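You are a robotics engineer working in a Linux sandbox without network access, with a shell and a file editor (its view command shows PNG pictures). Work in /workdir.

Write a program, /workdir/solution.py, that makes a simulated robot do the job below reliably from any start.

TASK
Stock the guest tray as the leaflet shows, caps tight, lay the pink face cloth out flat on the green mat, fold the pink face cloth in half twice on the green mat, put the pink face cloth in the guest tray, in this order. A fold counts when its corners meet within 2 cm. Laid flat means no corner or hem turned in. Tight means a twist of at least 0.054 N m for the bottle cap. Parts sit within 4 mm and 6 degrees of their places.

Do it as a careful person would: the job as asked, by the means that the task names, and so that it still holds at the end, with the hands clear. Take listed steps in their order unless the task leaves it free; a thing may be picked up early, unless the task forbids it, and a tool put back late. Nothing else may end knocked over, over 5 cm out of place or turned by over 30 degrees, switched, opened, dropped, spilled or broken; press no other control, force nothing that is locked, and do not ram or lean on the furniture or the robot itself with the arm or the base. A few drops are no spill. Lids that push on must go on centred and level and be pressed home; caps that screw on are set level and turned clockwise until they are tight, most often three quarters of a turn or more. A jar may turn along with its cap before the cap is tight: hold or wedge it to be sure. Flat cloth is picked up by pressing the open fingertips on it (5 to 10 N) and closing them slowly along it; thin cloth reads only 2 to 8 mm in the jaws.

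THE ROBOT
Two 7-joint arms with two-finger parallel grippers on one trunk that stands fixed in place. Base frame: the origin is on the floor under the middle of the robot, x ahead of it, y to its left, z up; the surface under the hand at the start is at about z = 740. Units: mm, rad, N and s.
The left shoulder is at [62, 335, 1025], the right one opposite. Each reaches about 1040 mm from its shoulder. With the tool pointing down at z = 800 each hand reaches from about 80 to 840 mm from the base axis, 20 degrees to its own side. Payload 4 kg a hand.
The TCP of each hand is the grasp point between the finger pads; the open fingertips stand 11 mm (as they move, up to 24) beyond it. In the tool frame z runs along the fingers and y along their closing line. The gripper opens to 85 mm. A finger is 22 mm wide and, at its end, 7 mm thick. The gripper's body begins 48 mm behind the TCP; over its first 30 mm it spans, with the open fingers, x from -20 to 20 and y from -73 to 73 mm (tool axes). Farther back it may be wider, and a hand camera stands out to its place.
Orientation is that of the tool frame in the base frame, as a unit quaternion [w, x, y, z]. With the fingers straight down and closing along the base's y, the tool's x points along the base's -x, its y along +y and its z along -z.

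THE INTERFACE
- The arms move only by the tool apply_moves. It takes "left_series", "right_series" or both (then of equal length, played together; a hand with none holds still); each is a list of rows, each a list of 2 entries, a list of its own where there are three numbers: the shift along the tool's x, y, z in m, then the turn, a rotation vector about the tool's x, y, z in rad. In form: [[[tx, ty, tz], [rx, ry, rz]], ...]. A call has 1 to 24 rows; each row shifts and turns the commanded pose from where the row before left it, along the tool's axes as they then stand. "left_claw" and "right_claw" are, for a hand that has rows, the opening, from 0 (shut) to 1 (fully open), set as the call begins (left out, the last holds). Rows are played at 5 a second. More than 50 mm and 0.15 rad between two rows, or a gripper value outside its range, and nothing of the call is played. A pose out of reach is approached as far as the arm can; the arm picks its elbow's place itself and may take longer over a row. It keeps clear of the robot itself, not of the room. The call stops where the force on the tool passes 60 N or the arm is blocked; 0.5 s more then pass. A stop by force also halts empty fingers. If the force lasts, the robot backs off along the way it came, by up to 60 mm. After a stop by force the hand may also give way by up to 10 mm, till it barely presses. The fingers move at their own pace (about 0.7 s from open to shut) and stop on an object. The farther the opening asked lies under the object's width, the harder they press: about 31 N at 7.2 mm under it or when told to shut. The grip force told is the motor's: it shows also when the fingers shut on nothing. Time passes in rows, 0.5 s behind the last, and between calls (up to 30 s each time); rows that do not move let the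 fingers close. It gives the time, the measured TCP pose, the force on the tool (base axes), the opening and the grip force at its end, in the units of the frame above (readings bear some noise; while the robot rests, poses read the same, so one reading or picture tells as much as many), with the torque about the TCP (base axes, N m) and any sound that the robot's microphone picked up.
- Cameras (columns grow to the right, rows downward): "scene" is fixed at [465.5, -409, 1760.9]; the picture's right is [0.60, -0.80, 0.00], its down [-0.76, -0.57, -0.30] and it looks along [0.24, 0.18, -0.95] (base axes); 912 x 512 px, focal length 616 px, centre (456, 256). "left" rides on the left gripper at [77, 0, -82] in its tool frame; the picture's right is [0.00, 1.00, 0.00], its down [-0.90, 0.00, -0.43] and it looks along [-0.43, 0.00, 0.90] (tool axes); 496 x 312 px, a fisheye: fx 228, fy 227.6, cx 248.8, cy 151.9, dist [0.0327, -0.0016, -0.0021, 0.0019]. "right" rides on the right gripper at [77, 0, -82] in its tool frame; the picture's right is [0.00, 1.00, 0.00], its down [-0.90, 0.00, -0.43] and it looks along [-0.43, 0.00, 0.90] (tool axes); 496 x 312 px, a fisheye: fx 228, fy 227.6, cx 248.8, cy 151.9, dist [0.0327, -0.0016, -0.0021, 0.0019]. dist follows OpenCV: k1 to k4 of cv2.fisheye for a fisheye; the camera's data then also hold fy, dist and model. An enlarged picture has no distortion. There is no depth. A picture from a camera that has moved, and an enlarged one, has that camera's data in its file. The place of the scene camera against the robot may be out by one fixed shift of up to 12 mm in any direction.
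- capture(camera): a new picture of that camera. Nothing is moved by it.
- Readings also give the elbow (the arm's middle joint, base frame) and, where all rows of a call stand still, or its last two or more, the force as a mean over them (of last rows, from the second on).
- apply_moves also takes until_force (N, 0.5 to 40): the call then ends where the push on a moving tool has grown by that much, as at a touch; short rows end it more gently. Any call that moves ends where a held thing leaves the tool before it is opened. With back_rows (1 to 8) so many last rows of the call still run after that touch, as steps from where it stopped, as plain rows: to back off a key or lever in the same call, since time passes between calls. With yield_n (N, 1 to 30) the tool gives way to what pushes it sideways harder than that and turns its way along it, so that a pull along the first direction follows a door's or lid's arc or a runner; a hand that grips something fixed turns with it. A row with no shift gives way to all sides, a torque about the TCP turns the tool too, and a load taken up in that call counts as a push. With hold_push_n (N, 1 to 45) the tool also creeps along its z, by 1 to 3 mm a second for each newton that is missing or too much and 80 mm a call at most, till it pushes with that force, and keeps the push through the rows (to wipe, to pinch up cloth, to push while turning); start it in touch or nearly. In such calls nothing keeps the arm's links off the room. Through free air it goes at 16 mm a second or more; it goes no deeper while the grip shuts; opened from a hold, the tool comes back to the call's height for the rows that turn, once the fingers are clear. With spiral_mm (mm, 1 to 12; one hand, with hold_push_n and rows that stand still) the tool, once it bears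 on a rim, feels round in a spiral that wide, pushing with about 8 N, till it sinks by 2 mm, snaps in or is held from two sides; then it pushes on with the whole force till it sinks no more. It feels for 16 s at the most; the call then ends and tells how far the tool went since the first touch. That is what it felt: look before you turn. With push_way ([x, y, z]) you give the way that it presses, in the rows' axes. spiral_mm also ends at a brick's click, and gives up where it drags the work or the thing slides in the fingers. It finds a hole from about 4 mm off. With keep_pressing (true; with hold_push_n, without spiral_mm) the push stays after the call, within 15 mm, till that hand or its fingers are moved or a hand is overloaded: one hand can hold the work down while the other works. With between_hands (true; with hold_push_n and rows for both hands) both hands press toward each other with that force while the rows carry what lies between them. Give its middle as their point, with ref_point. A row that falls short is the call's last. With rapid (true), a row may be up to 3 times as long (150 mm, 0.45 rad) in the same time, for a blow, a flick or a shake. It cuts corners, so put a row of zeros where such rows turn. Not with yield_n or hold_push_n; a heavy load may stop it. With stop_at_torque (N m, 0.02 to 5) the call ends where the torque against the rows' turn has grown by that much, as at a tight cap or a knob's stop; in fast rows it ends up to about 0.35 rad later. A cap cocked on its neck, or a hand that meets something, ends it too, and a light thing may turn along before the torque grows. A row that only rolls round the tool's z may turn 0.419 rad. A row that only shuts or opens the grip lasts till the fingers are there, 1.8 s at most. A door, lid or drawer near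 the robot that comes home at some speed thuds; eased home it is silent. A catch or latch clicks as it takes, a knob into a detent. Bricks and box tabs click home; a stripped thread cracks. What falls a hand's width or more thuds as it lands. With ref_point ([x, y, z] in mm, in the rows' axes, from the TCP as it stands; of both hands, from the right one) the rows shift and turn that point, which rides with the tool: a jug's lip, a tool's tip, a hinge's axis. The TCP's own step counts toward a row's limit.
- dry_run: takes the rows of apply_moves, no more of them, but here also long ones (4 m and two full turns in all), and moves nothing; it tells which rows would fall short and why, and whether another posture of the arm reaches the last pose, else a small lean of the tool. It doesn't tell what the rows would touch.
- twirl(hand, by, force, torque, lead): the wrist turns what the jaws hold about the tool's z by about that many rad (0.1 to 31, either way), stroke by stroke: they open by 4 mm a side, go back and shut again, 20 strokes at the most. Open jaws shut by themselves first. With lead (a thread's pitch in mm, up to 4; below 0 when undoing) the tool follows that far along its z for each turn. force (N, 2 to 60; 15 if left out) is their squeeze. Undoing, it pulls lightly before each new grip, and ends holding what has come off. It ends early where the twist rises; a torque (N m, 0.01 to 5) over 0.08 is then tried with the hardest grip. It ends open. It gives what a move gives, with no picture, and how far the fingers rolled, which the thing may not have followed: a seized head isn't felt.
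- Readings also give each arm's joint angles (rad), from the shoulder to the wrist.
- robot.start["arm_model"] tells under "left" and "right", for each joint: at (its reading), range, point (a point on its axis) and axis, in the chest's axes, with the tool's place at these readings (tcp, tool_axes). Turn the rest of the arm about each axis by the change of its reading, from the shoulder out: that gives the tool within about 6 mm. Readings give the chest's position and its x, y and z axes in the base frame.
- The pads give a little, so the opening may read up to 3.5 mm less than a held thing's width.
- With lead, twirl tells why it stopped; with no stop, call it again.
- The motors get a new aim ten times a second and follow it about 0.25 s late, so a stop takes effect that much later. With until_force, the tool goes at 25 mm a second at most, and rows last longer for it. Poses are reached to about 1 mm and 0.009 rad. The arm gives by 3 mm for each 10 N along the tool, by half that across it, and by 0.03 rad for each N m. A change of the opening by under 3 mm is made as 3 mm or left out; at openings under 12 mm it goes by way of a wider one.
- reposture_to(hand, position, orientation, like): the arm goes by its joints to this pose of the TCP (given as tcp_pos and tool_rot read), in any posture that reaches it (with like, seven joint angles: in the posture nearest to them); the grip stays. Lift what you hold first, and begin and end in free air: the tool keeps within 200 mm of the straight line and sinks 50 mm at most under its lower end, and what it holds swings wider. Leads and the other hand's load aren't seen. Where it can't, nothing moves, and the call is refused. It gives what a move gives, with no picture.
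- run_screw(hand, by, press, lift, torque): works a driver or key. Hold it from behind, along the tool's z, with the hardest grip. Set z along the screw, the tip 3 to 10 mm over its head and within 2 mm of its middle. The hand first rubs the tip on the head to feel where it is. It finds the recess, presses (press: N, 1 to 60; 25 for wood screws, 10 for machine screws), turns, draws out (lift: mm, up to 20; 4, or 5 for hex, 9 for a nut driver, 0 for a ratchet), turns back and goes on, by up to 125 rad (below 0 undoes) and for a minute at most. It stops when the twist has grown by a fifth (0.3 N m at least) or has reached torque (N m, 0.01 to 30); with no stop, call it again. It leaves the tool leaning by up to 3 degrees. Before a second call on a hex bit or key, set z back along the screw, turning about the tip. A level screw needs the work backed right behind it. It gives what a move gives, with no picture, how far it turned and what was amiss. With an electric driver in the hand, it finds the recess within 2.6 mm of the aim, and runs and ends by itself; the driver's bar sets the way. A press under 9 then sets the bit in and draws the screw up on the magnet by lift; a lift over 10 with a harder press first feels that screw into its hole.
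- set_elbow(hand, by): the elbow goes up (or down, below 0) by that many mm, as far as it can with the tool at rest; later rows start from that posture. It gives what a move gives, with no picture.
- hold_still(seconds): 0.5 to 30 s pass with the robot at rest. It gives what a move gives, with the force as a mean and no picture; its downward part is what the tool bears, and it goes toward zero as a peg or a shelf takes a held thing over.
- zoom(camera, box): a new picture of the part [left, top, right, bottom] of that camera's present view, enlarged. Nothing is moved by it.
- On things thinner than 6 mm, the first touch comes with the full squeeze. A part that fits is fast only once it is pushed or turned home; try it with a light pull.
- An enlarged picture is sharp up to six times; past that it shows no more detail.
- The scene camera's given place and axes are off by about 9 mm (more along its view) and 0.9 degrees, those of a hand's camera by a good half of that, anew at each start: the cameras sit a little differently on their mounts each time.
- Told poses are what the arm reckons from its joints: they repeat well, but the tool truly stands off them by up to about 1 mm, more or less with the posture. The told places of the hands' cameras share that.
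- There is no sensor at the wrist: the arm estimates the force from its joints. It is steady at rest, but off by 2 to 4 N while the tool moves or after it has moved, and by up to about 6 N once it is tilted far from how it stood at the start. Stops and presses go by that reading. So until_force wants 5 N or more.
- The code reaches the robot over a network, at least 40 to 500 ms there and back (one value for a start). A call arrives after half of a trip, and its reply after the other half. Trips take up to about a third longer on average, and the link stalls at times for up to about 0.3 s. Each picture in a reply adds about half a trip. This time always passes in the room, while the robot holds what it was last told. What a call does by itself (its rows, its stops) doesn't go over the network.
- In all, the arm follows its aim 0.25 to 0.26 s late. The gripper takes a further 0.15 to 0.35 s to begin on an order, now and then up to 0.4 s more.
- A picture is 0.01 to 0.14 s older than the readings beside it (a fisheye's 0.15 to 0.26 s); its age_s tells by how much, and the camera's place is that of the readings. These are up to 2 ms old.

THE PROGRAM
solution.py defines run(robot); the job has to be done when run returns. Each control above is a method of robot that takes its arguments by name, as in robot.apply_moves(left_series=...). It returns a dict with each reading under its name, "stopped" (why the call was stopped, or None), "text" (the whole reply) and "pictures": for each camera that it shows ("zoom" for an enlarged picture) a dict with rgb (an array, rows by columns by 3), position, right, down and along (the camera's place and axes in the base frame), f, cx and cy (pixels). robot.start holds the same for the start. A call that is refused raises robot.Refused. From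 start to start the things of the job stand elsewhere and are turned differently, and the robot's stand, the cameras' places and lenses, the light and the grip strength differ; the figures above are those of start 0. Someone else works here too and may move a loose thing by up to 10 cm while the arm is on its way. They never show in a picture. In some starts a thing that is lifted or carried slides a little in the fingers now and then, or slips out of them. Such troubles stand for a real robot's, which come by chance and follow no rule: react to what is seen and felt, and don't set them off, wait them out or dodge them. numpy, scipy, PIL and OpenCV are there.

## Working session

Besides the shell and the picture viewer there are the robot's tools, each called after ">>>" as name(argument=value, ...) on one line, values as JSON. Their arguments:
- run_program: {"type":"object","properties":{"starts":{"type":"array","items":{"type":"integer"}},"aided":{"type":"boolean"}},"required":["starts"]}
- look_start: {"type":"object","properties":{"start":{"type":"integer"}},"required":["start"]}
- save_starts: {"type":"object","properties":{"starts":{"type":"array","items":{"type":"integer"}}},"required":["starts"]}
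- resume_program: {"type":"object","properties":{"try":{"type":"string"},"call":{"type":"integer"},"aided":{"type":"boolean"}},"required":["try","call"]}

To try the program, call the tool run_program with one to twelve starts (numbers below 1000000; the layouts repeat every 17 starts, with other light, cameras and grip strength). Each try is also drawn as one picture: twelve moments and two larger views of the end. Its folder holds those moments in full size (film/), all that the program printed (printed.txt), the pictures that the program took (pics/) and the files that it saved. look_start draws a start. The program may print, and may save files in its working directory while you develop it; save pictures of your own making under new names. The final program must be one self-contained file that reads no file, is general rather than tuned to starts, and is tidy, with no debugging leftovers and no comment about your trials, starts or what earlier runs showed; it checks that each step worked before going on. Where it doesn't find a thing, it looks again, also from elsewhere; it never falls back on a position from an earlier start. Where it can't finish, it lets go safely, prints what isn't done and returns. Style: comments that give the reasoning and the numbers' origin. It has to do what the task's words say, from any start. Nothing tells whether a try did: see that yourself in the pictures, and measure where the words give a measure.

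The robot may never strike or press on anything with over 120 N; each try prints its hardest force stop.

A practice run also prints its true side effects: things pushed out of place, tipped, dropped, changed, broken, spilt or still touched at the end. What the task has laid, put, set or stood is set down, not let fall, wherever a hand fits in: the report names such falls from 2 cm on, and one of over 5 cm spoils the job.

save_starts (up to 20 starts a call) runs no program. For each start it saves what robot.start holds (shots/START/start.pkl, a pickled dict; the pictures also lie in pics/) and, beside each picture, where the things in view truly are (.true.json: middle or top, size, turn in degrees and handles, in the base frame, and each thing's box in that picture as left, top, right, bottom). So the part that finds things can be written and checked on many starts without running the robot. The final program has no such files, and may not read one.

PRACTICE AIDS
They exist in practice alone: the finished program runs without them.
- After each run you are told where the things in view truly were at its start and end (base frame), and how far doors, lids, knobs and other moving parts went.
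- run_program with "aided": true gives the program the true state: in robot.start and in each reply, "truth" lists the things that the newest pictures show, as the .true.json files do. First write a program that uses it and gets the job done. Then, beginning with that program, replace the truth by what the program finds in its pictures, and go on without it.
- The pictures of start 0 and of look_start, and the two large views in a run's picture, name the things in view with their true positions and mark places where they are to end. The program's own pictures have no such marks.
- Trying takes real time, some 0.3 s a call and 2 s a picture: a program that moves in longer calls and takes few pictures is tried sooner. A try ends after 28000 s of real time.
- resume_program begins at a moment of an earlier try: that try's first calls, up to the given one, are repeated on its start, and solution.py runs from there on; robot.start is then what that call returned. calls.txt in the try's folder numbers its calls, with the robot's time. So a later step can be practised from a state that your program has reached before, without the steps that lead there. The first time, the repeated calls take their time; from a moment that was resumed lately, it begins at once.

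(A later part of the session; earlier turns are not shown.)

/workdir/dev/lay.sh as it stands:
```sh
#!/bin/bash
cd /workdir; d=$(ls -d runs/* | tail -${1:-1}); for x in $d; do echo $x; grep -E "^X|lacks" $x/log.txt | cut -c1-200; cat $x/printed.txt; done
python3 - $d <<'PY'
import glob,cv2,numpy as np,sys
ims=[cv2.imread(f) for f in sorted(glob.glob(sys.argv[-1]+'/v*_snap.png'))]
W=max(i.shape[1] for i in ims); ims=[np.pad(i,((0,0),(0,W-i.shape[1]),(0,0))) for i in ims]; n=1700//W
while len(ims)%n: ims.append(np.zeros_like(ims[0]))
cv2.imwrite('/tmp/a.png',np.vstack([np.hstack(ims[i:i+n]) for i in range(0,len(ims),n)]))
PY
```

```bash
cd /workdir && cat dev/m3_room.py
```

```text
# ---------------------------------------------------------------- the room

MAT = (360.0, 330.0)    # its depth and width, measured in pictures
HALF = 138.5            # half the side of the flat cloth's outline, measured in pictures


class Room:
    """What stands round the work, and how far a hand keeps from it."""

    def __init__(self):
        self.wall = None        # (normal into the side wall, offset)
        self.brink = None       # the same for the counter's near edge
        self.leaflet = None     # (normal into it, offset, how far its foot reaches to the right)
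        self.mat = None         # four (normal, offset): far, left, near and right side
        self.bed = None         # where the flat cloth's middle is to lie
        self.hems = None        # where the folded cloth's corners are to lie
        self.tray = None
        self.heap = None        # the cloth's outline
        self.standing = []      # (xy, radius, top) of the tray's parts

    def read_counter(self, view):
        """Finds the side wall and the near edge as the borders of the counter's wood."""
        plan = Plan(view, self.tray.middle, 420.0, TABLE, 3.0)
        beyond = self.tray.outside(plan.grid)
        plain = plan.lit & (np.abs(plan.rosy) < 0.13)
        wood = np.percentile(plan.warm[plain & (beyond > 15) & (beyond < 80)], 65)
        # Walls and floor are some 0.3 less warm than the wood.
        counter = plan.tidy(plain & (cv2.blur(plan.warm, (3, 3)) > wood - 0.13), 15)
        labels = ndimage.label(counter)[0]
        points = plan.grid[labels == np.bincount(labels[counter]).argmax()]
        self.wall, self.brink = border(points, -90, 15), border(points, 180, 15)
        draw(plan, 'counter', [[n * o + perp(n) * k for k in (-1500, 1500)] for n, o in (self.wall, self.brink)] + [self.tray.corners()])  #DEV

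    def read_mat(self, views, around):
        """Finds the mat's sides, and the leaflet's foot in the second view. Tells whether that worked."""
        plans = [Plan(view, around, 380.0, TABLE, 2.0) for view in views]
        plan = plans[1]
        patches = plan.outlines(np.any([p.tidy(p.green(), 15) for p in plans], 0), 30000)
        if not patches:
            return False
        # The leaflet may cover the far side and the tray the right one, so the size gives those.
        left = border(patches[0], 90, 30)
        turn = heading(left[0])
        near, far = border(patches[0], turn + 90, 0), border(patches[0], turn - 90, 0)
        if not 315 < near[1] + far[1] < MAT[0] + 20:
            return False
        self.mat = [(-near[0], MAT[0] - near[1]), left, near, (-left[0], MAT[1] - left[1])]
        middle = self.mat_middle()
        ahead, aside = np.moveaxis((plan.grid - middle) @ spin(turn - 90), -1, 0)
        green = plan.green()
        # Paper is 0.3 less warm than wood and 0.1 warmer than the mat, without its green.
        white = plan.tidy(plan.lit & ~green & (plan.rosy > -0.13) & (plan.rosy < 0.13)
                          & (plan.warm < np.median(plan.warm[green]) + 0.26)
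                          & (plan.grey > 1.2 * np.median(plan.grey[green])) & (ahead > 60), 7)
        labels = ndimage.label(white)[0]
        before = white & (np.abs(aside) < 200) & (ahead < 330)
        self.leaflet = None
        if before.sum() > 500:
            sheet = labels == np.bincount(labels[before]).argmax()
            normal, offset = border(plan.grid[sheet & before], turn + 90, 30)
            foot = plan.grid[sheet & (plan.grid @ normal > offset - 10)]
            self.leaflet = (-normal, -offset, np.max(foot @ perp(normal)))
        draw(plan, 'mat', [[n * o + perp(n) * k for k in (-1500, 1500)] for n, o in self.mat] + ([[self.leaflet[0] * self.leaflet[1] - perp(self.leaflet[0]) * (self.leaflet[2] - k) for k in (0, 400)]] if self.leaflet else []))  #DEV
        return True

    def mat_middle(self):
        return sum(normal * offset for normal, offset in self.mat) / 2

    def find_bed(self):
        """Where the flat cloth's middle is to lie: on the mat, away from the tray and the leaflet."""
        ahead, left = self.mat[0][0], self.mat[1][0]
        for forward in range(-3, -36, -3):
            middle = self.mat_middle() + forward * ahead + 3 * left
            hem = middle + (HALF + 5) * ahead + np.linspace(-HALF, HALF, 9)[:, None] * left
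            if self.gaps(at_level(hem, TABLE), np.zeros(9), [p for p, _, _ in self.standing]).min() > 14:
                break
        return middle

    def find_hems(self):
        """Where the folded cloth's corners are to lie: as far off as the right hand can stow it from.

        It takes hold 59 right of them and 23 inside the far hems, tilted by 15 degrees; 6 are spare.
        """
        ahead, left = self.mat[0][0], self.mat[1][0]
        for back in range(0, 175, 5):
            corner = self.bed + (HALF - back) * ahead + HALF * left
            if reachable('right', pose(corner - 17 * ahead - 59 * left, TABLE + 7, 0.0, -15 * ahead)):
                break
        return corner

    def gaps(self, centres, radii, but=()):
        """The free room round each ball; parts that stand at the places in but are left out."""
        free = np.full(len(radii), 500.0)
        xy, z = centres[:, :2], centres[:, 2]
        if self.wall:
            free = np.minimum(free, self.wall[1] - xy @ self.wall[0])
        if self.leaflet:
            # A panel 300 long that leans back by 28 degrees; 24 is on the safe side.
            normal, offset, end = self.leaflet
            side = np.column_stack([xy @ normal - offset, z - TABLE])
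            up = np.clip(side @ way(66), 0, 300)
            over = np.maximum(-xy @ perp(normal) - end, 0)
            behind = (side @ way(-24) > 0) & (over == 0) & (z < TABLE + 280)
            away = np.hypot(np.linalg.norm(side - up[:, None] * way(66), axis=1), over)
            free = np.minimum(free, np.where(behind, -away, away))
        for place, radius, top in self.standing:
            if all(dist(place, spot) > 12 for spot in but):
                beside = np.linalg.norm(xy - place, axis=1) - radius
                free = np.minimum(free, np.hypot(np.maximum(beside, 0), np.maximum(z - top, 0)))
        return free - radii

    def hand_gaps(self, p, opening, but=()):
        centres, radii = hand_balls(p, opening)
        free = self.gaps(centres, radii, but)
        # The fingers may go down to the counter; the rest of the hand stays over the tray's rim.
        return np.where(radii > 20, np.minimum(free, centres[:, 2] - radii - RIM), free)

    def rim_gaps(self, p, opening):
        """The free room between each ball of a hand and the tray's rim or its block of wells."""
        centres, radii = hand_balls(p, opening)
        beyond = self.tray.outside(centres[:, :2])
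        within = np.minimum(-5 - beyond, self.tray.local(centres[:, :2])[:, 0] + 55)
        return np.hypot(np.maximum(np.maximum(beyond, within), 0), np.maximum(centres[:, 2] - RIM, 0)) - radii

    def clearance(self, p, opening=40.0, but=()):
        return float(self.hand_gaps(p, opening, but).min())


class Worker:
    """The robot at the counter: looks about and moves its hands clear of the room."""

    OVER = TABLE + 125      # fingertips travel above the capped bottles, which end near 83

    def __init__(self, robot):
        self.arms = Arms(robot)
        self.eyes = Eyes(self.arms)
        self.room = Room()

    def route(self, hand, goal, opening, but=()):
        """Waypoints to the goal: up, across and down, by way of the open middle if need be."""
        here = self.arms.aim[hand]
        if dist(here[:2], goal[:2]) < 15 and abs(here[3] - goal[3]) < 10:
            return [goal]
        first, last = (leaned(hand, shifted(p, z=max(0.0, self.OVER - p[2]))) for p in (here, goal))
        side = SHOULDER[hand][1] * 0.8 + (self.room.tray.middle[1] + 400 if hand == 'right' else 0) / 2
        hub = [pose((470.0, side), self.OVER + 60, p[3]) for p in (here, goal)]
        other = self.arms.aim['left' if hand == 'right' else 'right']
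        choices = []
        for way_round in ([], [(hub[0] + hub[1]) / 2], hub):
            knots = [first, *way_round, last]
            least = min(min(self.room.clearance(p, opening, but), hand_gap(p, other, opening) - 10)
                        for a, b in zip(knots[:-1], knots[1:]) for p in np.linspace(a, b, 12)[1:-1])
            choices.append((min(least, 15.0), -len(way_round), knots + [goal]))
            if least >= 15:
                break
        return max(choices, key=lambda c: c[:2])[2]

    def travel(self, hand, goal, opening=None, speed=260.0, but=()):
        wide = max(self.arms.width(hand), opening or 0.0)
        for _ in range(4):
            cut = self.arms.go(hand, self.route(hand, goal, wide, but), speed, opening)
            if not cut or dist(self.arms.measured(hand)[:3], goal[:3]) < 8:
                return
            self.arms.call('set_elbow', hand=hand, by=150)
        raise Trouble(f'the {hand} hand did not get through ({cut})')

    def settle(self, hand, goal):
        """Takes out the last millimetre by which a move misses its aim."""
        for _ in range(3):
            self.arms.resync(hand)
            if dist(self.arms.aim[hand][:3], goal[:3]) < 0.35:
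                break
            self.arms.play({hand: [goal, goal]})

    def park(self, hand):
        """Takes a hand to its own side, out of the other's way and out of its pictures."""
        xy = (330.0, 290.0) if hand == 'left' else (330.0, self.room.mat_middle()[1] - 270)
        self.travel(hand, pose(xy, TABLE + 230, arm_heading(hand, xy)))

    def unwind(self):
        """Brings the right shoulder out of its mirrored posture, in which it cannot reach far right."""
        arms = self.arms
        if arms.now['right_joint angles'][1] < 0:
            p = pose((450.0, -350.0), TABLE + 290, 0.0)
            arms.go('right', shifted(arms.aim['right'], z=max(p[2] - arms.aim['right'][2], 0)))
            x, y, z, w = Rotation.from_matrix(axes(p)).as_quat()
            try:    # the angles are those of the usual posture at this pose
                arms.call('reposture_to', hand='right', position=tcp(p).tolist(), orientation=[w, x, y, z],
                          like=[0.5, 0.3, 0.6, 1.6, -0.2, 1.3, 0.0])
            except arms.robot.Refused:
                return
            arms.aim['right'] = p
            arms.resync('right')

    def stance(self, wishes, opening, swivel=None):
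        """Leans the hands from the wished poses as far as reach and room ask.

        Returns the poses and how many mm they still lack. For a pinch both fingertips must touch:
        then the hands lean only across their closing lines, and may swivel by about this much.
        """
        def posed(x):
            poses = {}
            for (hand, p), (first, second) in zip(wishes.items(), x.reshape(-1, 2)):
                if swivel:
                    lean = spin(second) @ p[4:] + first * way(p[3] + second)
                    poses[hand] = touching(pose(p, p[2], p[3] + second, lean), opening)
                else:
                    poses[hand] = pose(p, p[2], p[3], p[4:] + (first, second))
            return poses

        def lacks(poses):
            parts = []
            if len(poses) == 2:
                left, right = poses['left'], poses['right']
                parts.append([32 - hand_gap(left, right, opening), 170 - arm_gap(left, right)])
            for hand, p in poses.items():
                parts += [[stretch(hand, p) - REACH[1], REACH[0] - stretch(hand, p), dist(p[4:], 0) - 42,
                           abs(p[3] - arm_heading(hand, p)) - 150],
                          10 - self.room.hand_gaps(p, opening), -self.room.rim_gaps(p, opening)]
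            return np.maximum(np.concatenate(parts), 0)

        weights = np.tile([0.1, 3 / swivel if swivel else 0.1], len(wishes))
        fit = least_squares(lambda x: np.append(lacks(posed(x)), weights * x), np.zeros(len(weights)),
                            x_scale=10.0, ftol=1e-2, max_nfev=25)
        return posed(fit.x), float(lacks(posed(fit.x)).max())

    def yaws(self, hand, xy, line, period=180.0):
        """The yaws along this line that the wrist can take here, the easiest first."""
        ahead = arm_heading(hand, xy)
        options = [ahead + wrap(line - ahead, period) + k * period for k in range(-12, 13)]
        return sorted((y for y in options if abs(y - ahead) <= 150), key=lambda y: abs(y - ahead))

    def look_down(self, xy, half, height, lean=14.0, yaw=0.0):
        """A picture by the right hand from as nearly straight above as it can get, enlarged to this radius.

        The camera looks 25.5 degrees inward of the fingers, and its view is free from 13 degrees
        below that axis to 38 above; a lean of 14 puts the point in the middle of the free part.
        """
        for back in range(0, 400, 25):
            spot = xy - back * unit(xy - (300.0, -150.0))
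            p = vantage(spot, height, yaw, lean + np.degrees(np.arctan2((xy - spot) @ way(yaw), height)))
            if reachable('right', p) and self.room.clearance(p, 85.0) > 20 and arm_gap(self.arms.aim['left'], p) > 220:
                break
        self.travel('right', p, opening=85)
        self.arms.stay(['right'])       # pictures are a quarter second older than the readings
        return self.eyes.close_up('right', xy, half, TABLE) if half else self.eyes.capture('right')

    def over_tray(self, yaw, height, half=170.0, aside=(0.0, 0.0)):
        """An enlarged picture of the tray; with the hand upright the camera sees below its tips."""
        xy = self.room.tray.middle + aside
        p = pose(xy, TABLE + height, yaw)
        p[:2] -= self.room.wall[0] * max(0.0, 25 - self.room.clearance(p, 85.0))
        self.travel('right', p, opening=85)
        self.arms.stay(['right'])
        return self.eyes.close_up('right', xy, half, RIM)

    def survey(self):
        """Finds the tray, the wall, the mat and the leaflet, and calibrates the right camera."""
        work = np.array([520.0, -300.0])    # the middle of what the right hand reaches
        self.arms.stay(HANDS, opening=85)
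        views = [self.eyes.capture('right')]
        for spot in (None, (450.0, -300.0), (450.0, -100.0), (600.0, -250.0)):
            if spot:
                self.arms.go('right', leaned('right', pose(spot, TABLE + 330, self.arms.aim['right'][3])))
                views.append(self.eyes.capture('right'))
            self.room.tray, score = find_tray(views[-1], work)
            if score > 0.5:
                self.room.read_counter(views[-1])
                self.arms.wall = self.room.wall
                self.park('left')
                self.unwind()
                if self.calibrate():
                    break
        else:
            raise Trouble('the tray is not to be seen')
        self.over_tray(arm_heading('right', self.room.tray.middle), 300)
        views = [self.eyes.capture('right')]
        self.room.read_counter(views[0])
        self.arms.wall = self.room.wall
        for spot in ((620.0, -140.0), (520.0, -100.0), (620.0, -280.0)):
            views.append(self.look_down(np.array(spot), None, 470.0, 36.0, arm_heading('right', spot)))
            if self.room.read_mat(views, np.array([620.0, -140.0])):
                self.room.bed = self.room.find_bed()
                self.room.hems = self.room.find_hems()
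                plan = Plan(views[1], self.room.mat_middle() - (0, 150), 450.0, TABLE + 5, 2.0)
                self.room.heap = next(iter(plan.outlines(plan.pink(), 3000)), None)
                return
        raise Trouble('the green mat is not to be seen')

    def calibrate(self):
        """Fixes the camera's mount from the parts' top discs and the wells, seen from four sides.

        An error of the mount turns with the hand and the things do not, which tells them apart.
        """
        room, ahead = self.room, arm_heading('right', self.room.tray.middle)
        views = [self.over_tray(ahead + turn, height)
                 for turn, height in ((-150, 220), (-75, 160), (15, 220), (105, 160))]
        sightings, marks = [], []       # (view, mark, pixel) and each mark's (x, y, level)
        for i, view in enumerate(views):
            for kind in PARTS:
                level = FLOOR + PARTS[kind][1]
                for xy in find_parts(view, kind, room.tray.middle, 170.0):
                    known = [k for k, m in enumerate(marks) if m[2] == level and dist(m[:2], xy) < 30]
                    if not known:
                        marks.append([*xy, level])
                    sightings.append((i, known[0] if known else len(marks) - 1, view.pixel([*xy, level])))
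        levels = np.array(marks)[:, 2] if marks else []

        def misses(x):
            cameras = [View(view.picture, x[:6]) for view in views]
            spots = x[6:].reshape(-1, 2)
            # The mount is within about 6 mm and half a degree; sightings are good to 0.25 mm.
            return np.concatenate([cameras[i].ground(pixel, levels[k]) - spots[k] for i, k, pixel in sightings]
                                  + [x[:3] / 24, x[3:6] / 2])

        if len(sightings) < 9:
            return False
        fit = least_squares(misses, np.append(np.zeros(6), np.array(marks)[:, :2]), loss='soft_l1', f_scale=0.3)
        fit = least_squares(misses, fit.x, loss='cauchy', f_scale=0.3)
        self.eyes.fix['right'] = fit.x[:6]
        log('fix', np.round(fit.x[:6] * 10), len(sightings), float(np.median(np.abs(fit.fun))))  #DEV
        return any(self.place_tray(View(view.picture, fit.x[:6]), True) for view in views[::-1])

    def place_tray(self, view, by_wells=False):
        """Brings the tray's pose up to date from a close picture. Tells whether that worked."""
        old = self.room.tray
        tray, agree = fit_rim(view, old)
        if agree < 0.6:
            tray, score = find_tray(view, old.middle, 260.0)
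            if score < 0.45:
                return False
            tray, agree = fit_rim(view, Tray(tray.middle, old.yaw + wrap(tray.yaw - old.yaw, 180)))
            if agree < 0.5:
                return False
        if by_wells:
            # The wells tell which end is which.
            ends = [Tray(tray.middle, tray.yaw + turn) for turn in (0, 180)]
            counts = [sum(find_circle(view, end.well(kind), BLOCK, WELLS[kind][1], 4.0) is not None
                          for kind in WELLS) for end in ends]
            if max(counts) < 2 or counts[0] == counts[1]:
                return False
            tray = ends[int(np.argmax(counts))]
        self.room.tray = tray
        log('tray', tray.middle, tray.yaw, agree, [(t['centre'], t['yaw']) for t in TRUTH.get('guest tray', [])])  #DEV
        return True
```

```bash
cd /workdir && cat dev/m2_vision.py dev/m2b_find.py dev/off.py
```

```text
# ---------------------------------------------------------------- pictures

CAMERA_AT = np.array([77.0, 0.0, -82.0])    # a hand's camera in the tool frame


class View:
    """A picture with its camera. fix is the mount's error: a shift and a turn in camera axes."""

    def __init__(self, picture, fix):
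        self.picture = picture
        self.rgb = picture['rgb']
        told = np.column_stack([picture['right'], picture['down'], picture['along']])
        self.place = np.asarray(picture['position'], float) + told @ fix[:3]
        self.axes = told @ Rotation.from_rotvec(np.radians(fix[3:])).as_matrix()
        self.focal = np.array([picture['f'], picture.get('fy', picture['f'])])
        self.centre = np.array([picture['cx'], picture['cy']]) - 0.5    # pixel 0 spans 0 to 1
        self.fisheye = picture.get('model') == 'fisheye'

    def bend(self, angle):
        k, t = self.picture['dist'], angle ** 2
        return angle * (1 + t * (k[0] + t * (k[1] + t * (k[2] + t * k[3]))))

    def pixel(self, points):
        d = (np.asarray(points, float) - self.place) @ self.axes
        if self.fisheye:
            r = np.hypot(d[..., 0], d[..., 1]) + 1e-9
            scale = self.bend(np.minimum(np.arctan2(r, d[..., 2]), 1.5)) / r
        else:
            scale = 1 / np.maximum(d[..., 2], 1e-3)
        return self.centre + self.focal * d[..., :2] * scale[..., None]

    def ray(self, pixels):
        d = (np.asarray(pixels, float) - self.centre) / self.focal
        if self.fisheye:
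            r = np.hypot(d[..., 0], d[..., 1]) + 1e-9
            angle = r.copy()
            for _ in range(6):
                angle = angle + (r - self.bend(angle))
            d = d * (np.tan(angle) / r)[..., None]
        return np.concatenate([d, np.ones_like(d[..., :1])], -1) @ self.axes.T

    def ground(self, pixels, z):
        """Where the pixels' rays meet the level z."""
        ray = self.ray(pixels)
        return self.place[:2] + ray[..., :2] * ((z - self.place[2]) / ray[..., 2:])

    def lifted(self, xy, seen_at, truly_at):
        """Where points that were mapped at one level lie if they truly are at another."""
        share = (self.place[2] - truly_at) / (self.place[2] - seen_at)
        return self.place[:2] + (np.asarray(xy) - self.place[:2]) * share

    def sample(self, points, image=None):
        uv = self.pixel(points).astype(np.float32)
        flat = uv.reshape(len(uv), -1, 2)
        out = cv2.remap(self.rgb if image is None else image, flat, None, cv2.INTER_LINEAR)
        return out.reshape(uv.shape[:-1] + out.shape[2:])


def at_level(xy, z):
    xy = np.asarray(xy, float)
    return np.concatenate([xy, np.broadcast_to(z, xy.shape[:-1])[..., None]], -1)


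def chroma(rgb):
    """log(red / green) and log(blue / green): these change little with light and shade."""
    logs = np.log(rgb.astype(np.float32) + 4)
    return logs[..., 0] - logs[..., 1], logs[..., 2] - logs[..., 1]


class Plan:
    """A view redrawn as seen from straight above, true for things at the level z."""

    def __init__(self, view, middle, half, z, step=1.0):
        self.view, self.z, self.step = view, z, step
        self.origin = np.asarray(middle[:2], float) - half
        count = int(2 * half / step) + 1
        self.grid = self.origin + step * np.stack(np.meshgrid(*[np.arange(count)] * 2), -1)
        points = at_level(self.grid, z)
        self.rgb = view.sample(points)
        self.seen = view.sample(points, np.full(view.rgb.shape[:2], 255, np.uint8)) == 255
        smooth = cv2.GaussianBlur(self.rgb.astype(np.float32), (0, 0), 0.9)
        self.grey = smooth.mean(2)
        self.red, self.blue = chroma(smooth)
        # Wood, tray, orange and greys all lie on one line in chroma; across it the pink cloth
        # reads about +0.32 and the green mat about -0.35.
        self.rosy = self.red + 0.6 * self.blue
        self.warm = self.red - self.blue    # along that line: greys 0, wood 0.3, the tray 0.75
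        self.lit = self.seen & (self.grey > 0.25 * np.median(self.grey[self.seen], overwrite_input=True)
                                if self.seen.any() else False)

    def index(self, xy):
        return (np.asarray(xy, float) - self.origin) / self.step

    def value(self, image, xy):
        ij = self.index(xy)
        return ndimage.map_coordinates(image.astype(np.float32), [ij[..., 1], ij[..., 0]], order=1)

    def tidy(self, mask, size):
        """Removes specks, then fills cracks, of about this size."""
        k = cv2.getStructuringElement(cv2.MORPH_ELLIPSE, (int(size / self.step) | 1,) * 2)
        mask = cv2.morphologyEx(mask.astype(np.uint8), cv2.MORPH_OPEN, k)
        return cv2.morphologyEx(mask, cv2.MORPH_CLOSE, k) > 0

    def outlines(self, mask, least):
        """The outlines of the mask's patches of at least this area, the largest first."""
        found = cv2.findContours(mask.astype(np.uint8), cv2.RETR_EXTERNAL, cv2.CHAIN_APPROX_NONE)[0]
        lines = [self.origin + self.step * c[:, 0].astype(float) for c in found]
        return sorted((c for c in lines if area(c) >= least), key=area, reverse=True)

    def pink(self):
        sure = self.tidy(self.lit & (self.rosy > 0.16) & (self.blue > -0.3), 7)
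        if not sure.any():
            return sure
        # The white balance follows what fills the picture, so the cut follows the cloth's own hue.
        cut = np.median(self.rosy[sure]) - 0.17
        near = ndimage.binary_dilation(sure, iterations=int(10 / self.step))
        bright = self.grey > 0.3 * np.percentile(self.grey[sure], 75)      # the black fingers may be tinged too
        return self.tidy(self.lit & near & bright & (self.rosy > cut) & (self.blue > -0.35), 2)

    def green(self):
        return self.tidy(self.lit & (self.rosy < -0.15) & (self.red < -0.06) & (self.blue < 0.05), 3)


def area(outline):
    return abs(cv2.contourArea(np.asarray(outline, np.float32)))


def evened(outline):
    """The outline anticlockwise, lightly smoothed, with a point every millimetre."""
    if cv2.contourArea(outline.astype(np.float32), True) < 0:
        outline = outline[::-1]
    ring = ndimage.gaussian_filter1d(outline, 1.0, axis=0, mode='wrap')
    ring = np.vstack([ring, ring[:1]])
    along = np.concatenate([[0], np.cumsum(np.linalg.norm(np.diff(ring, axis=0), axis=1))])
    at = np.arange(0, along[-1] - 0.5)
    return np.column_stack([np.interp(at, along, ring[:, i]) for i in (0, 1)])


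class Eyes:
    """Takes pictures and keeps each camera's mounting error."""

    def __init__(self, arms):
        self.arms = arms
        self.fix = {camera: np.zeros(6) for camera in HANDS}
        self.models = {}

    def capture(self, camera):
        reply = self.arms.robot.capture(camera=camera)
        note_truth(reply)  #DEV
        self.models[camera] = reply['pictures'][camera]
        return View(self.models[camera], self.fix[camera])

    def lens(self, camera):
        """The camera's whole view as it now stands, for aiming an enlargement; no picture."""
        if camera not in self.models:
            return self.capture(camera)
        p = self.arms.measured(camera)
        own = axes(p) @ np.array([[0, -0.902, -0.431], [1, 0, 0], [0, -0.431, 0.902]])
        return View(dict(self.models[camera], position=tcp(p) + axes(p) @ CAMERA_AT,
                         right=own[:, 0], down=own[:, 1], along=own[:, 2]), self.fix[camera])

    def close_up(self, camera, middle, half, z):
        """An enlarged picture that takes in the disc of this radius."""
        lens = self.lens(camera)
        ring = lens.pixel(at_level(middle[:2] + half * way(np.arange(0, 360, 15)).T, z))
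        size = lens.rgb.shape[1::-1]
        low = np.clip(ring.min(0), 0, np.subtract(size, 24))
        high = np.clip(ring.max(0), low + 24, size)
        reply = self.arms.robot.zoom(camera=camera, box=[int(v) for v in (*low, *high)])
        note_truth(reply)  #DEV
        return View(reply['pictures']['zoom'], self.fix[camera])


def vantage(xy, height, yaw, lean):
    """A pose that puts a hand's camera this high straight above a point."""
    p = pose(xy, 0, yaw, lean * way(yaw))
    p[:3] += at_level(xy, TABLE + height) - (tcp(p) + axes(p) @ CAMERA_AT)
    return p


# ---------------------------------------------------------------- round things

def tones(rgb, blur):
    """Log brightness and the two chromas as channels, weighted so that their edges count alike."""
    smooth = cv2.GaussianBlur(rgb.astype(np.float32), (0, 0), blur)
    red, blue = chroma(smooth)
    return np.dstack([0.5 * np.log(smooth.mean(2) + 4), 1.5 * red, blue])


def rim_score(plan, radius):
    """For each cell, how clear an edge runs round it at this radius, from 0 to 1."""
    tone = tones(plan.rgb, 0.8 / plan.step)
    gy, gx = np.gradient(tone, plan.step, axis=(0, 1))
    total = np.zeros(tone.shape[:2], np.float32)
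    angles = np.arange(0, 360, 15)
    for c, s in way(angles).T:
        across = np.linalg.norm(gx * c + gy * s, axis=2)
        along = np.linalg.norm(gy * c - gx * s, axis=2)
        edge = np.clip((across - along) / 0.05, 0, 1).astype(np.float32) * plan.seen
        shift = np.float32([[1, 0, -c * radius / plan.step], [0, 1, -s * radius / plan.step]])
        total += cv2.warpAffine(edge, shift, total.shape[::-1])
    return total / len(angles)


def fit_circle(view, guess, z, radius, slack=2.5):
    """A level circle's middle, from the edge found along 72 spokes, and the share that agree."""
    spokes = way(np.arange(0, 360, 5)).T
    middle = np.asarray(guess, float)
    for reach in (slack, 1.5):
        radii = radius + np.arange(-reach - 1, reach + 1.01, 0.1)
        strip = view.sample(at_level(middle + spokes[:, None] * radii[:, None], z))
        tone = tones(cv2.GaussianBlur(strip.astype(np.float32), (0, 0), 2.5, sigmaY=0.5), 0.5)
        slope = np.linalg.norm(np.gradient(tone, 0.1, axis=1), axis=2)[:, 10:-10]
        found = middle + spokes * radii[10:-10][slope.argmax(1)][:, None]
        weight = np.clip(slope.max(1) / 0.08, 0, 1)
        fit = least_squares(lambda c: np.append((np.linalg.norm(found - c[:2], axis=1) - c[2]) * weight,
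                                                2 * (c[2] - radius)),
                            [*middle, radius], loss='cauchy', f_scale=0.3)
        middle = fit.x[:2]
    miss = np.abs(np.linalg.norm(found - middle, axis=1) - fit.x[2])
    fit_circle.radius = fit.x[2]  #DEV
    return middle, float(np.mean((miss < 0.6) & (weight > 0.3)))


# ---------------------------------------------------------------- the tray and its parts

# The tray as measured in pictures of it; its x points away from the end with the wells.
TRAY_HALF = np.array([130.0, 93.0])
RIM, BLOCK, FLOOR = TABLE + 20, TABLE + 15, TABLE + 5   # rim's top, wells' top, every bottom
INSIDE, INSIDE_HALF = np.array([34.0, 0.0]), np.array([89.0, 86.0])     # the open part
# The leaflet's plan: orange shampoo in the small end well, blue lotion next, soap in the big one.
# The radii are those halfway down the wells' 1 mm chamfers.
WELLS = {'shampoo': ((-92.0, 59.0), 15.75), 'lotion': ((-92.0, 7.0), 15.75), 'soap': ((-92.0, -53.0), 22.75)}
# Each part: its diameter and height, and the radius of the disc on its top by which it is found
# (a bottle's white seal, the soap's green label).
PARTS = {'shampoo': (30.0, 70.0, 6.7), 'lotion': (30.0, 70.0, 6.7),
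         'soap': (44.0, 24.0, 12.7), 'cap': (23.0, 17.0, 10.9)}


class Tray:
    def __init__(self, middle, yaw):
        self.middle, self.yaw = np.asarray(middle, float), float(yaw)

    def at(self, local):
        return self.middle + np.asarray(local, float) @ spin(self.yaw).T

    def local(self, xy):
        return (np.asarray(xy, float) - self.middle) @ spin(self.yaw)

    def well(self, kind):
        return self.at(WELLS[kind][0])

    def corners(self):
        return self.at(TRAY_HALF * [(1, 1), (-1, 1), (-1, -1), (1, -1)])

    def outside(self, xy):
        """The distance beyond the rim; below zero within it."""
        over = np.abs(self.local(xy)) - TRAY_HALF
        return np.linalg.norm(np.maximum(over, 0), axis=-1) + np.minimum(over.max(-1), 0)


def find_tray(view, around, half=420.0):
    """The tray's outline, good to a few mm but not yet which end is which, and its score."""
    plan = Plan(view, around, half, RIM - 4, 4.0)
    ground = plan.lit & (np.abs(plan.rosy) < 0.13)
    if ground.sum() < 2000:
        return None, 0.0
    # The tray is about 0.4 warmer than the counter, which fills most of any wide picture; the
    # yellow shirt is warmer still. What is hidden counts neither way.
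    warm = plan.warm - np.median(plan.warm[ground & (plan.warm > np.percentile(plan.warm[ground], 30))])
    vote = np.where(plan.lit, np.where((warm > 0.15) & (plan.rosy < 0.13) & (plan.rosy > -0.2), 1.0, -1.0), 0.0)
    vote = np.pad(vote.astype(np.float32), 48)
    cells = 4.0 * np.stack(np.meshgrid(*[np.arange(-48, 49)] * 2), -1)
    best = (0.0, None)
    for yaw in range(0, 180, 3):
        beyond = Tray((0, 0), yaw).outside(cells)
        inner, outer = beyond < 0, (beyond >= 0) & (beyond < 24)
        stencil = (inner / inner.sum() - outer / outer.sum()).astype(np.float32) / 2
        score = cv2.matchTemplate(vote, stencil, cv2.TM_CCORR)
        if score.max() > best[0]:
            best = (float(score.max()), Tray(plan.grid[np.unravel_index(score.argmax(), score.shape)], yaw))
    return best[1], best[0]


def fit_rim(view, tray):
    """Snaps the tray's outline to where its colour ends. Returns it and the share that agree."""
    spots, normals = [], []
    for axis, side in ((0, 1), (0, -1), (1, 1), (1, -1)):
        normal = side * np.eye(2)[axis]
        for t in np.linspace(-0.9, 0.9, 30):
            spots.append((normal + t * np.eye(2)[1 - axis]) * TRAY_HALF)
            normals.append(normal)
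    spots, normals = np.array(spots), np.array(normals)
    for reach in (12.0, 4.0):
        out = normals @ spin(tray.yaw).T
        # A side that faces the camera ends at its foot, any other at its top.
        level = np.where(((view.place[:2] - tray.at(spots)) * out).sum(1) > 0, TABLE, RIM - 1)
        steps = np.arange(-reach - 3, reach + 3.01, 0.25)
        line = tray.at(spots)[:, None] + out[:, None] * steps[:, None]
        strip = view.sample(at_level(line, level[:, None])).astype(np.float32)
        red, blue = chroma(cv2.GaussianBlur(strip, (0, 0), 4, sigmaY=0.6))
        # The rim is 0.25 or more warmer than what lies beyond it; steps further in must not count.
        warm = np.minimum(red - blue, (red - blue)[:, -6:].mean(1, keepdims=True) + 0.25)
        drop = -np.gradient(warm, 0.25, axis=1)[:, 12:-12]
        found = line[np.arange(len(line)), 12 + drop.argmax(1)]
        weight = np.clip(drop.max(1) / 0.05, 0, 1)
        fit = least_squares(lambda t: ((Tray(t[:2], t[2]).local(found) - spots) * normals).sum(1) * weight,
                            [*tray.middle, tray.yaw], loss='cauchy', f_scale=1.0)
        tray = Tray(fit.x[:2], fit.x[2])
    return tray, float(np.mean((np.abs(fit.fun) < 2.5) & (weight > 0.5)))


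def find_circle(view, guess, z, radius, within):
    """The clearest circle of this size near the guess, or None."""
    plan = Plan(view, guess, radius + within + 3, z, 0.5)
    score = rim_score(plan, radius) * (np.linalg.norm(plan.grid - guess, axis=2) <= within)
    if score.max() < 0.5:
        return None
    best = ndimage.gaussian_filter(score, 1.5)
    middle, agree = fit_circle(view, plan.grid[np.unravel_index(best.argmax(), best.shape)], z, radius)
    return middle if agree > 0.5 else None


def find_well(view, guess, radius, within):
    """A well's middle, or None. Both edges of the chamfer are fitted: one alone misleads by 0.7 mm."""
    rough = find_circle(view, guess, BLOCK, radius, within)
    if rough is None:
        return None
    plan = Plan(view, rough, radius + 5, BLOCK, 0.125)
    slope = np.linalg.norm(np.gradient(np.log(plan.grey + 4), plan.step), axis=0)
    edge = np.log(ndimage.gaussian_filter(slope, 0.7) + 0.03)
    edge -= ndimage.gaussian_filter(edge, 0.5 / plan.step)      # thin lines count, shadows do not
    spokes = way(np.arange(0, 360, 5)).T
    shifts = np.stack(np.meshgrid(*[np.arange(-2.4, 2.41, 0.12)] * 2), -1).reshape(-1, 2)
    scores = []
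    for r in radius + np.arange(-0.45, 1.0, 0.15):      # wells differ in their play
        rings = np.vstack([rough + spokes * (r + 0.5), view.lifted(rough + spokes * (r - 0.5), BLOCK - 1, BLOCK)])
        scores.append(plan.value(edge, rings + shifts[:, None]).sum(1))
    find_well.r = radius - 0.45 + 0.15 * np.max(scores, 1).argmax()  #DEV
    return rough + shifts[np.max(scores, 0).argmax()]


def find_parts(view, kind, around, half, z=None):
    """Where parts of this kind stand upright, the clearest first."""
    _, height, radius = PARTS[kind]
    z = FLOOR + height if z is None else z
    plan = Plan(view, around, half, z, 0.5 if half < 60 else 0.8)
    score = ndimage.gaussian_filter(rim_score(plan, radius), 0.6 / plan.step)
    peaks = (score == ndimage.maximum_filter(score, int(radius / plan.step))) & (score > 0.6)
    spokes = way(np.arange(0, 360, 10)).T
    found = []
    for guess in plan.grid[peaks][np.argsort(-score[peaks])][:40]:
        (red, blue, grey), (red_out, blue_out, grey_out) = (
            [plan.value(channel, guess + r * spokes) for channel in (plan.red, plan.blue, plan.grey)]
            for r in (0.75 * radius, radius + 3))
        red, blue, grey = np.median(red), np.median(blue), np.median(grey)
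        plain = abs(red) < 0.2 and abs(blue) < 0.27
        if kind == 'lotion':
            fits = plain and np.mean((red_out < red - 0.2) & (blue_out > blue + 0.12)) > 0.35
        elif kind == 'shampoo':
            fits = plain and np.mean((red_out > red + 0.35) & (blue_out < blue - 0.75)) > 0.35
        elif kind == 'soap':
            fits = np.mean((red_out > red + 0.12) & (blue_out > blue + 0.1) & (grey_out > 1.3 * grey)) > 0.7
        else:
            bottle = (blue_out > blue + 0.12) | (red_out > red + 0.45)
            fits = (plain and grey < np.median(plan.grey[plan.seen]) and red - blue < 0.22
                    and (z > RIM + 20 or bottle.mean() < 0.3))
        if fits:
            middle, agree = fit_circle(view, guess, z, radius)
            if agree > 0.6 and all(dist(middle, other) > 2 * radius for other in found):
                found.append(middle)
    return found


def find_label(sightings, kind):
    """The heading of a standing bottle's label, or None. It is 140 degrees wide and 22 to 46 up.

    sightings are views from all round, each with the bottle's place as that view shows it.
    """
    around = np.arange(360.0)
    steps, counts = np.zeros(360), np.zeros(360)
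    for view, xy in sightings:
        wall = np.array([at_level(xy + PARTS['lotion'][0] / 2 * way(around).T, TABLE + z) for z in range(25, 45)])
        # White stands out in the colour that the bottle lacks; the upper quartile skips the print.
        white = np.log(np.percentile(view.sample(wall)[..., 0 if kind == 'lotion' else 2], 75, axis=0) + 4)
        facing = np.abs(wrap(around - heading(view.place[:2] - xy))) < 50
        steps += facing * (np.roll(white, -3) - np.roll(white, 3))
        counts += facing
    steps = ndimage.gaussian_filter1d(steps / np.maximum(counts, 1), 2.0, mode='wrap')
    score = np.roll(steps, 70) - np.roll(steps, -70)
    if score.max() < 0.35:
        return None
    # Each edge is placed by itself; their mean is free of any error in the label's width.
    near = score.argmax() + np.arange(-14, 15)
    edges = [np.maximum(sign * steps[(near - sign * 70) % 360], 0) ** 3 for sign in (1, -1)]
    return float(np.mean([near @ edge / edge.sum() for edge in edges if edge.max() > 0.15 ** 3]) % 360)


def find_lettering(view, xy):
    """The heading, to within a half turn, of the white word on the soap's label."""
    _, height, radius = PARTS['soap']
    plan = Plan(view, xy, radius, FLOOR + height, 0.2)
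    disc = np.linalg.norm(plan.grid - xy, axis=2) < radius - 1.5
    ink = disc & (plan.grey > np.percentile(plan.grey[disc], [50, 98]).mean())
    return heading(fit_line(plan.grid[ink], way(0))[1]) - 1.6     # the letters' ink slants by this much


def border(points, facing, spread):
    """The straight side of a patch that faces about this way, as (normal, offset)."""
    sides = []
    for angle in np.arange(facing - spread, facing + spread + 0.1, 0.5):
        reach = points @ way(angle)
        offset = np.percentile(reach, 99.8)
        sides.append((np.sum(reach > offset - 8), angle, offset))
    _, angle, offset = max(sides)
    return way(angle), offset
# offline helpers: the dev build with saved pictures
import json,glob,cv2,numpy as np,types,os,pickle,sys
src=''.join(open('/workdir/dev/'+f+'.py').read() for f in 'm1_motion m2_vision m2b_find m2c_shape m3_room m4_stock m5_cloth m6_run m9_dev'.split())
exec(src)
def log(*a): print(*[np.round(x,1).tolist() if isinstance(x,np.ndarray) else (round(x,2) if isinstance(x,float) else x) for x in a])
def draw(*a,**k): pass
def keep(*a,**k): pass
def pic(f):
    d=json.load(open(f[:-4]+'.json')); d['rgb']=cv2.imread(f)[...,::-1].copy()
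    for k in ('position','right','down','along'): d[k]=np.array(d[k],float)
    return d
def pics(run): return sorted(glob.glob(f'/workdir/runs/{run}/pics/*.png'),key=lambda f:int(os.path.basename(f).split('_')[0]))
def surveyed(run):
    fs=[f for f in pics(run) if not os.path.basename(f).startswith('000_')]
    w=Folder.__new__(Folder); w.room=Room()
    class A:
        aim={'right':pose((0,0),0,0)}
        def stay(s,*a,**k): pass
        def go(s,*a,**k): pass
    w.arms=A(); w.eyes=Eyes(w.arms)
    nxt=lambda *a,**k: View(pic(fs.pop(0)),w.eyes.fix['right'])
    w.eyes.capture=nxt; w.over_tray=nxt; w.look_down=nxt; w.park=lambda h:None; w.unwind=lambda:None
    w.survey(); return w
```

```bash
cd /workdir && bash dev/lay.sh; ls runs | tail -5; ls -la /tmp/fixes.pkl
```

```text
runs/062_start1714
X var {'left': 1, 'steps': 1}
X before   side/lead [[-6, 1], [1, 2], [3, 0], [-3, -2]] z [3, 10, 18, 26] spread 9 w 84.80 from tip [390, 200] 180 [-0.0, 0.0]
X shut     side/lead [[-14, 1], [-2, 0], [1, 10], [0, -10]] z [10, 22, 27, 55] spread 20 w 11.50 from tip [36, 16] 9 [6.0, -15.0]
X stow [(4, 90), (56, -180), (42, 0)] lead -118.00 first [89.8, -15.3, 5.9]
X hang     side/lead [[-9, 14], [4, 8], [5, 15], [-9, -23]] z [195, 206, 213, 241] spread 40 w 10.50 from tip [30, 5] 194 [6.0, 0.0]
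X way0     side/lead [[-9, 13], [5, 8], [5, 15], [-10, -23]] z [149, 160, 166, 197] spread 40 w 10.50 from tip [29, 7] 149 [6.0, -5.0]
X way1     side/lead [[-8, 10], [4, 6], [5, 13], [-9, -19]] z [88, 98, 103, 139] spread 35 w 10.50 from tip [29, 11] 89 [6.0, -12.0]
X way2     side/lead [[-10, 11], [4, 5], [5, 12], [-9, -18]] z [29, 42, 47, 85] spread 33 w 10.50 from tip [29, 12] 34 [6.0, -15.0]
X way3     side/lead [[-12, 7], [3, 3], [3, 12], [-6, -14]] z [16, 24, 29, 69] spread 27 w 10.50 from tip [29, 16] 18 [6.0, -15.0]
X open     side/lead [[-28, -3], [-6, -7], [4, 4], [2, 3]] z [9, 13, 17, 30] spread 33 w 49.60 from tip [36, 16] 15 [6.0, -15.0]
X end      side/lead [[-26, -5], [-6, -7], [3, 2], [3, 5]] z [8, 8, 11, 25] spread 30 w 70.80 from tip [33, 12] 75 [6.0, -15.0]
061_start1711
061_start1712
061_start1714
061_start1715
062_start1714
-rw-r--r-- 1 agent agent 3134 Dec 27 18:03 /tmp/fixes.pkl
```

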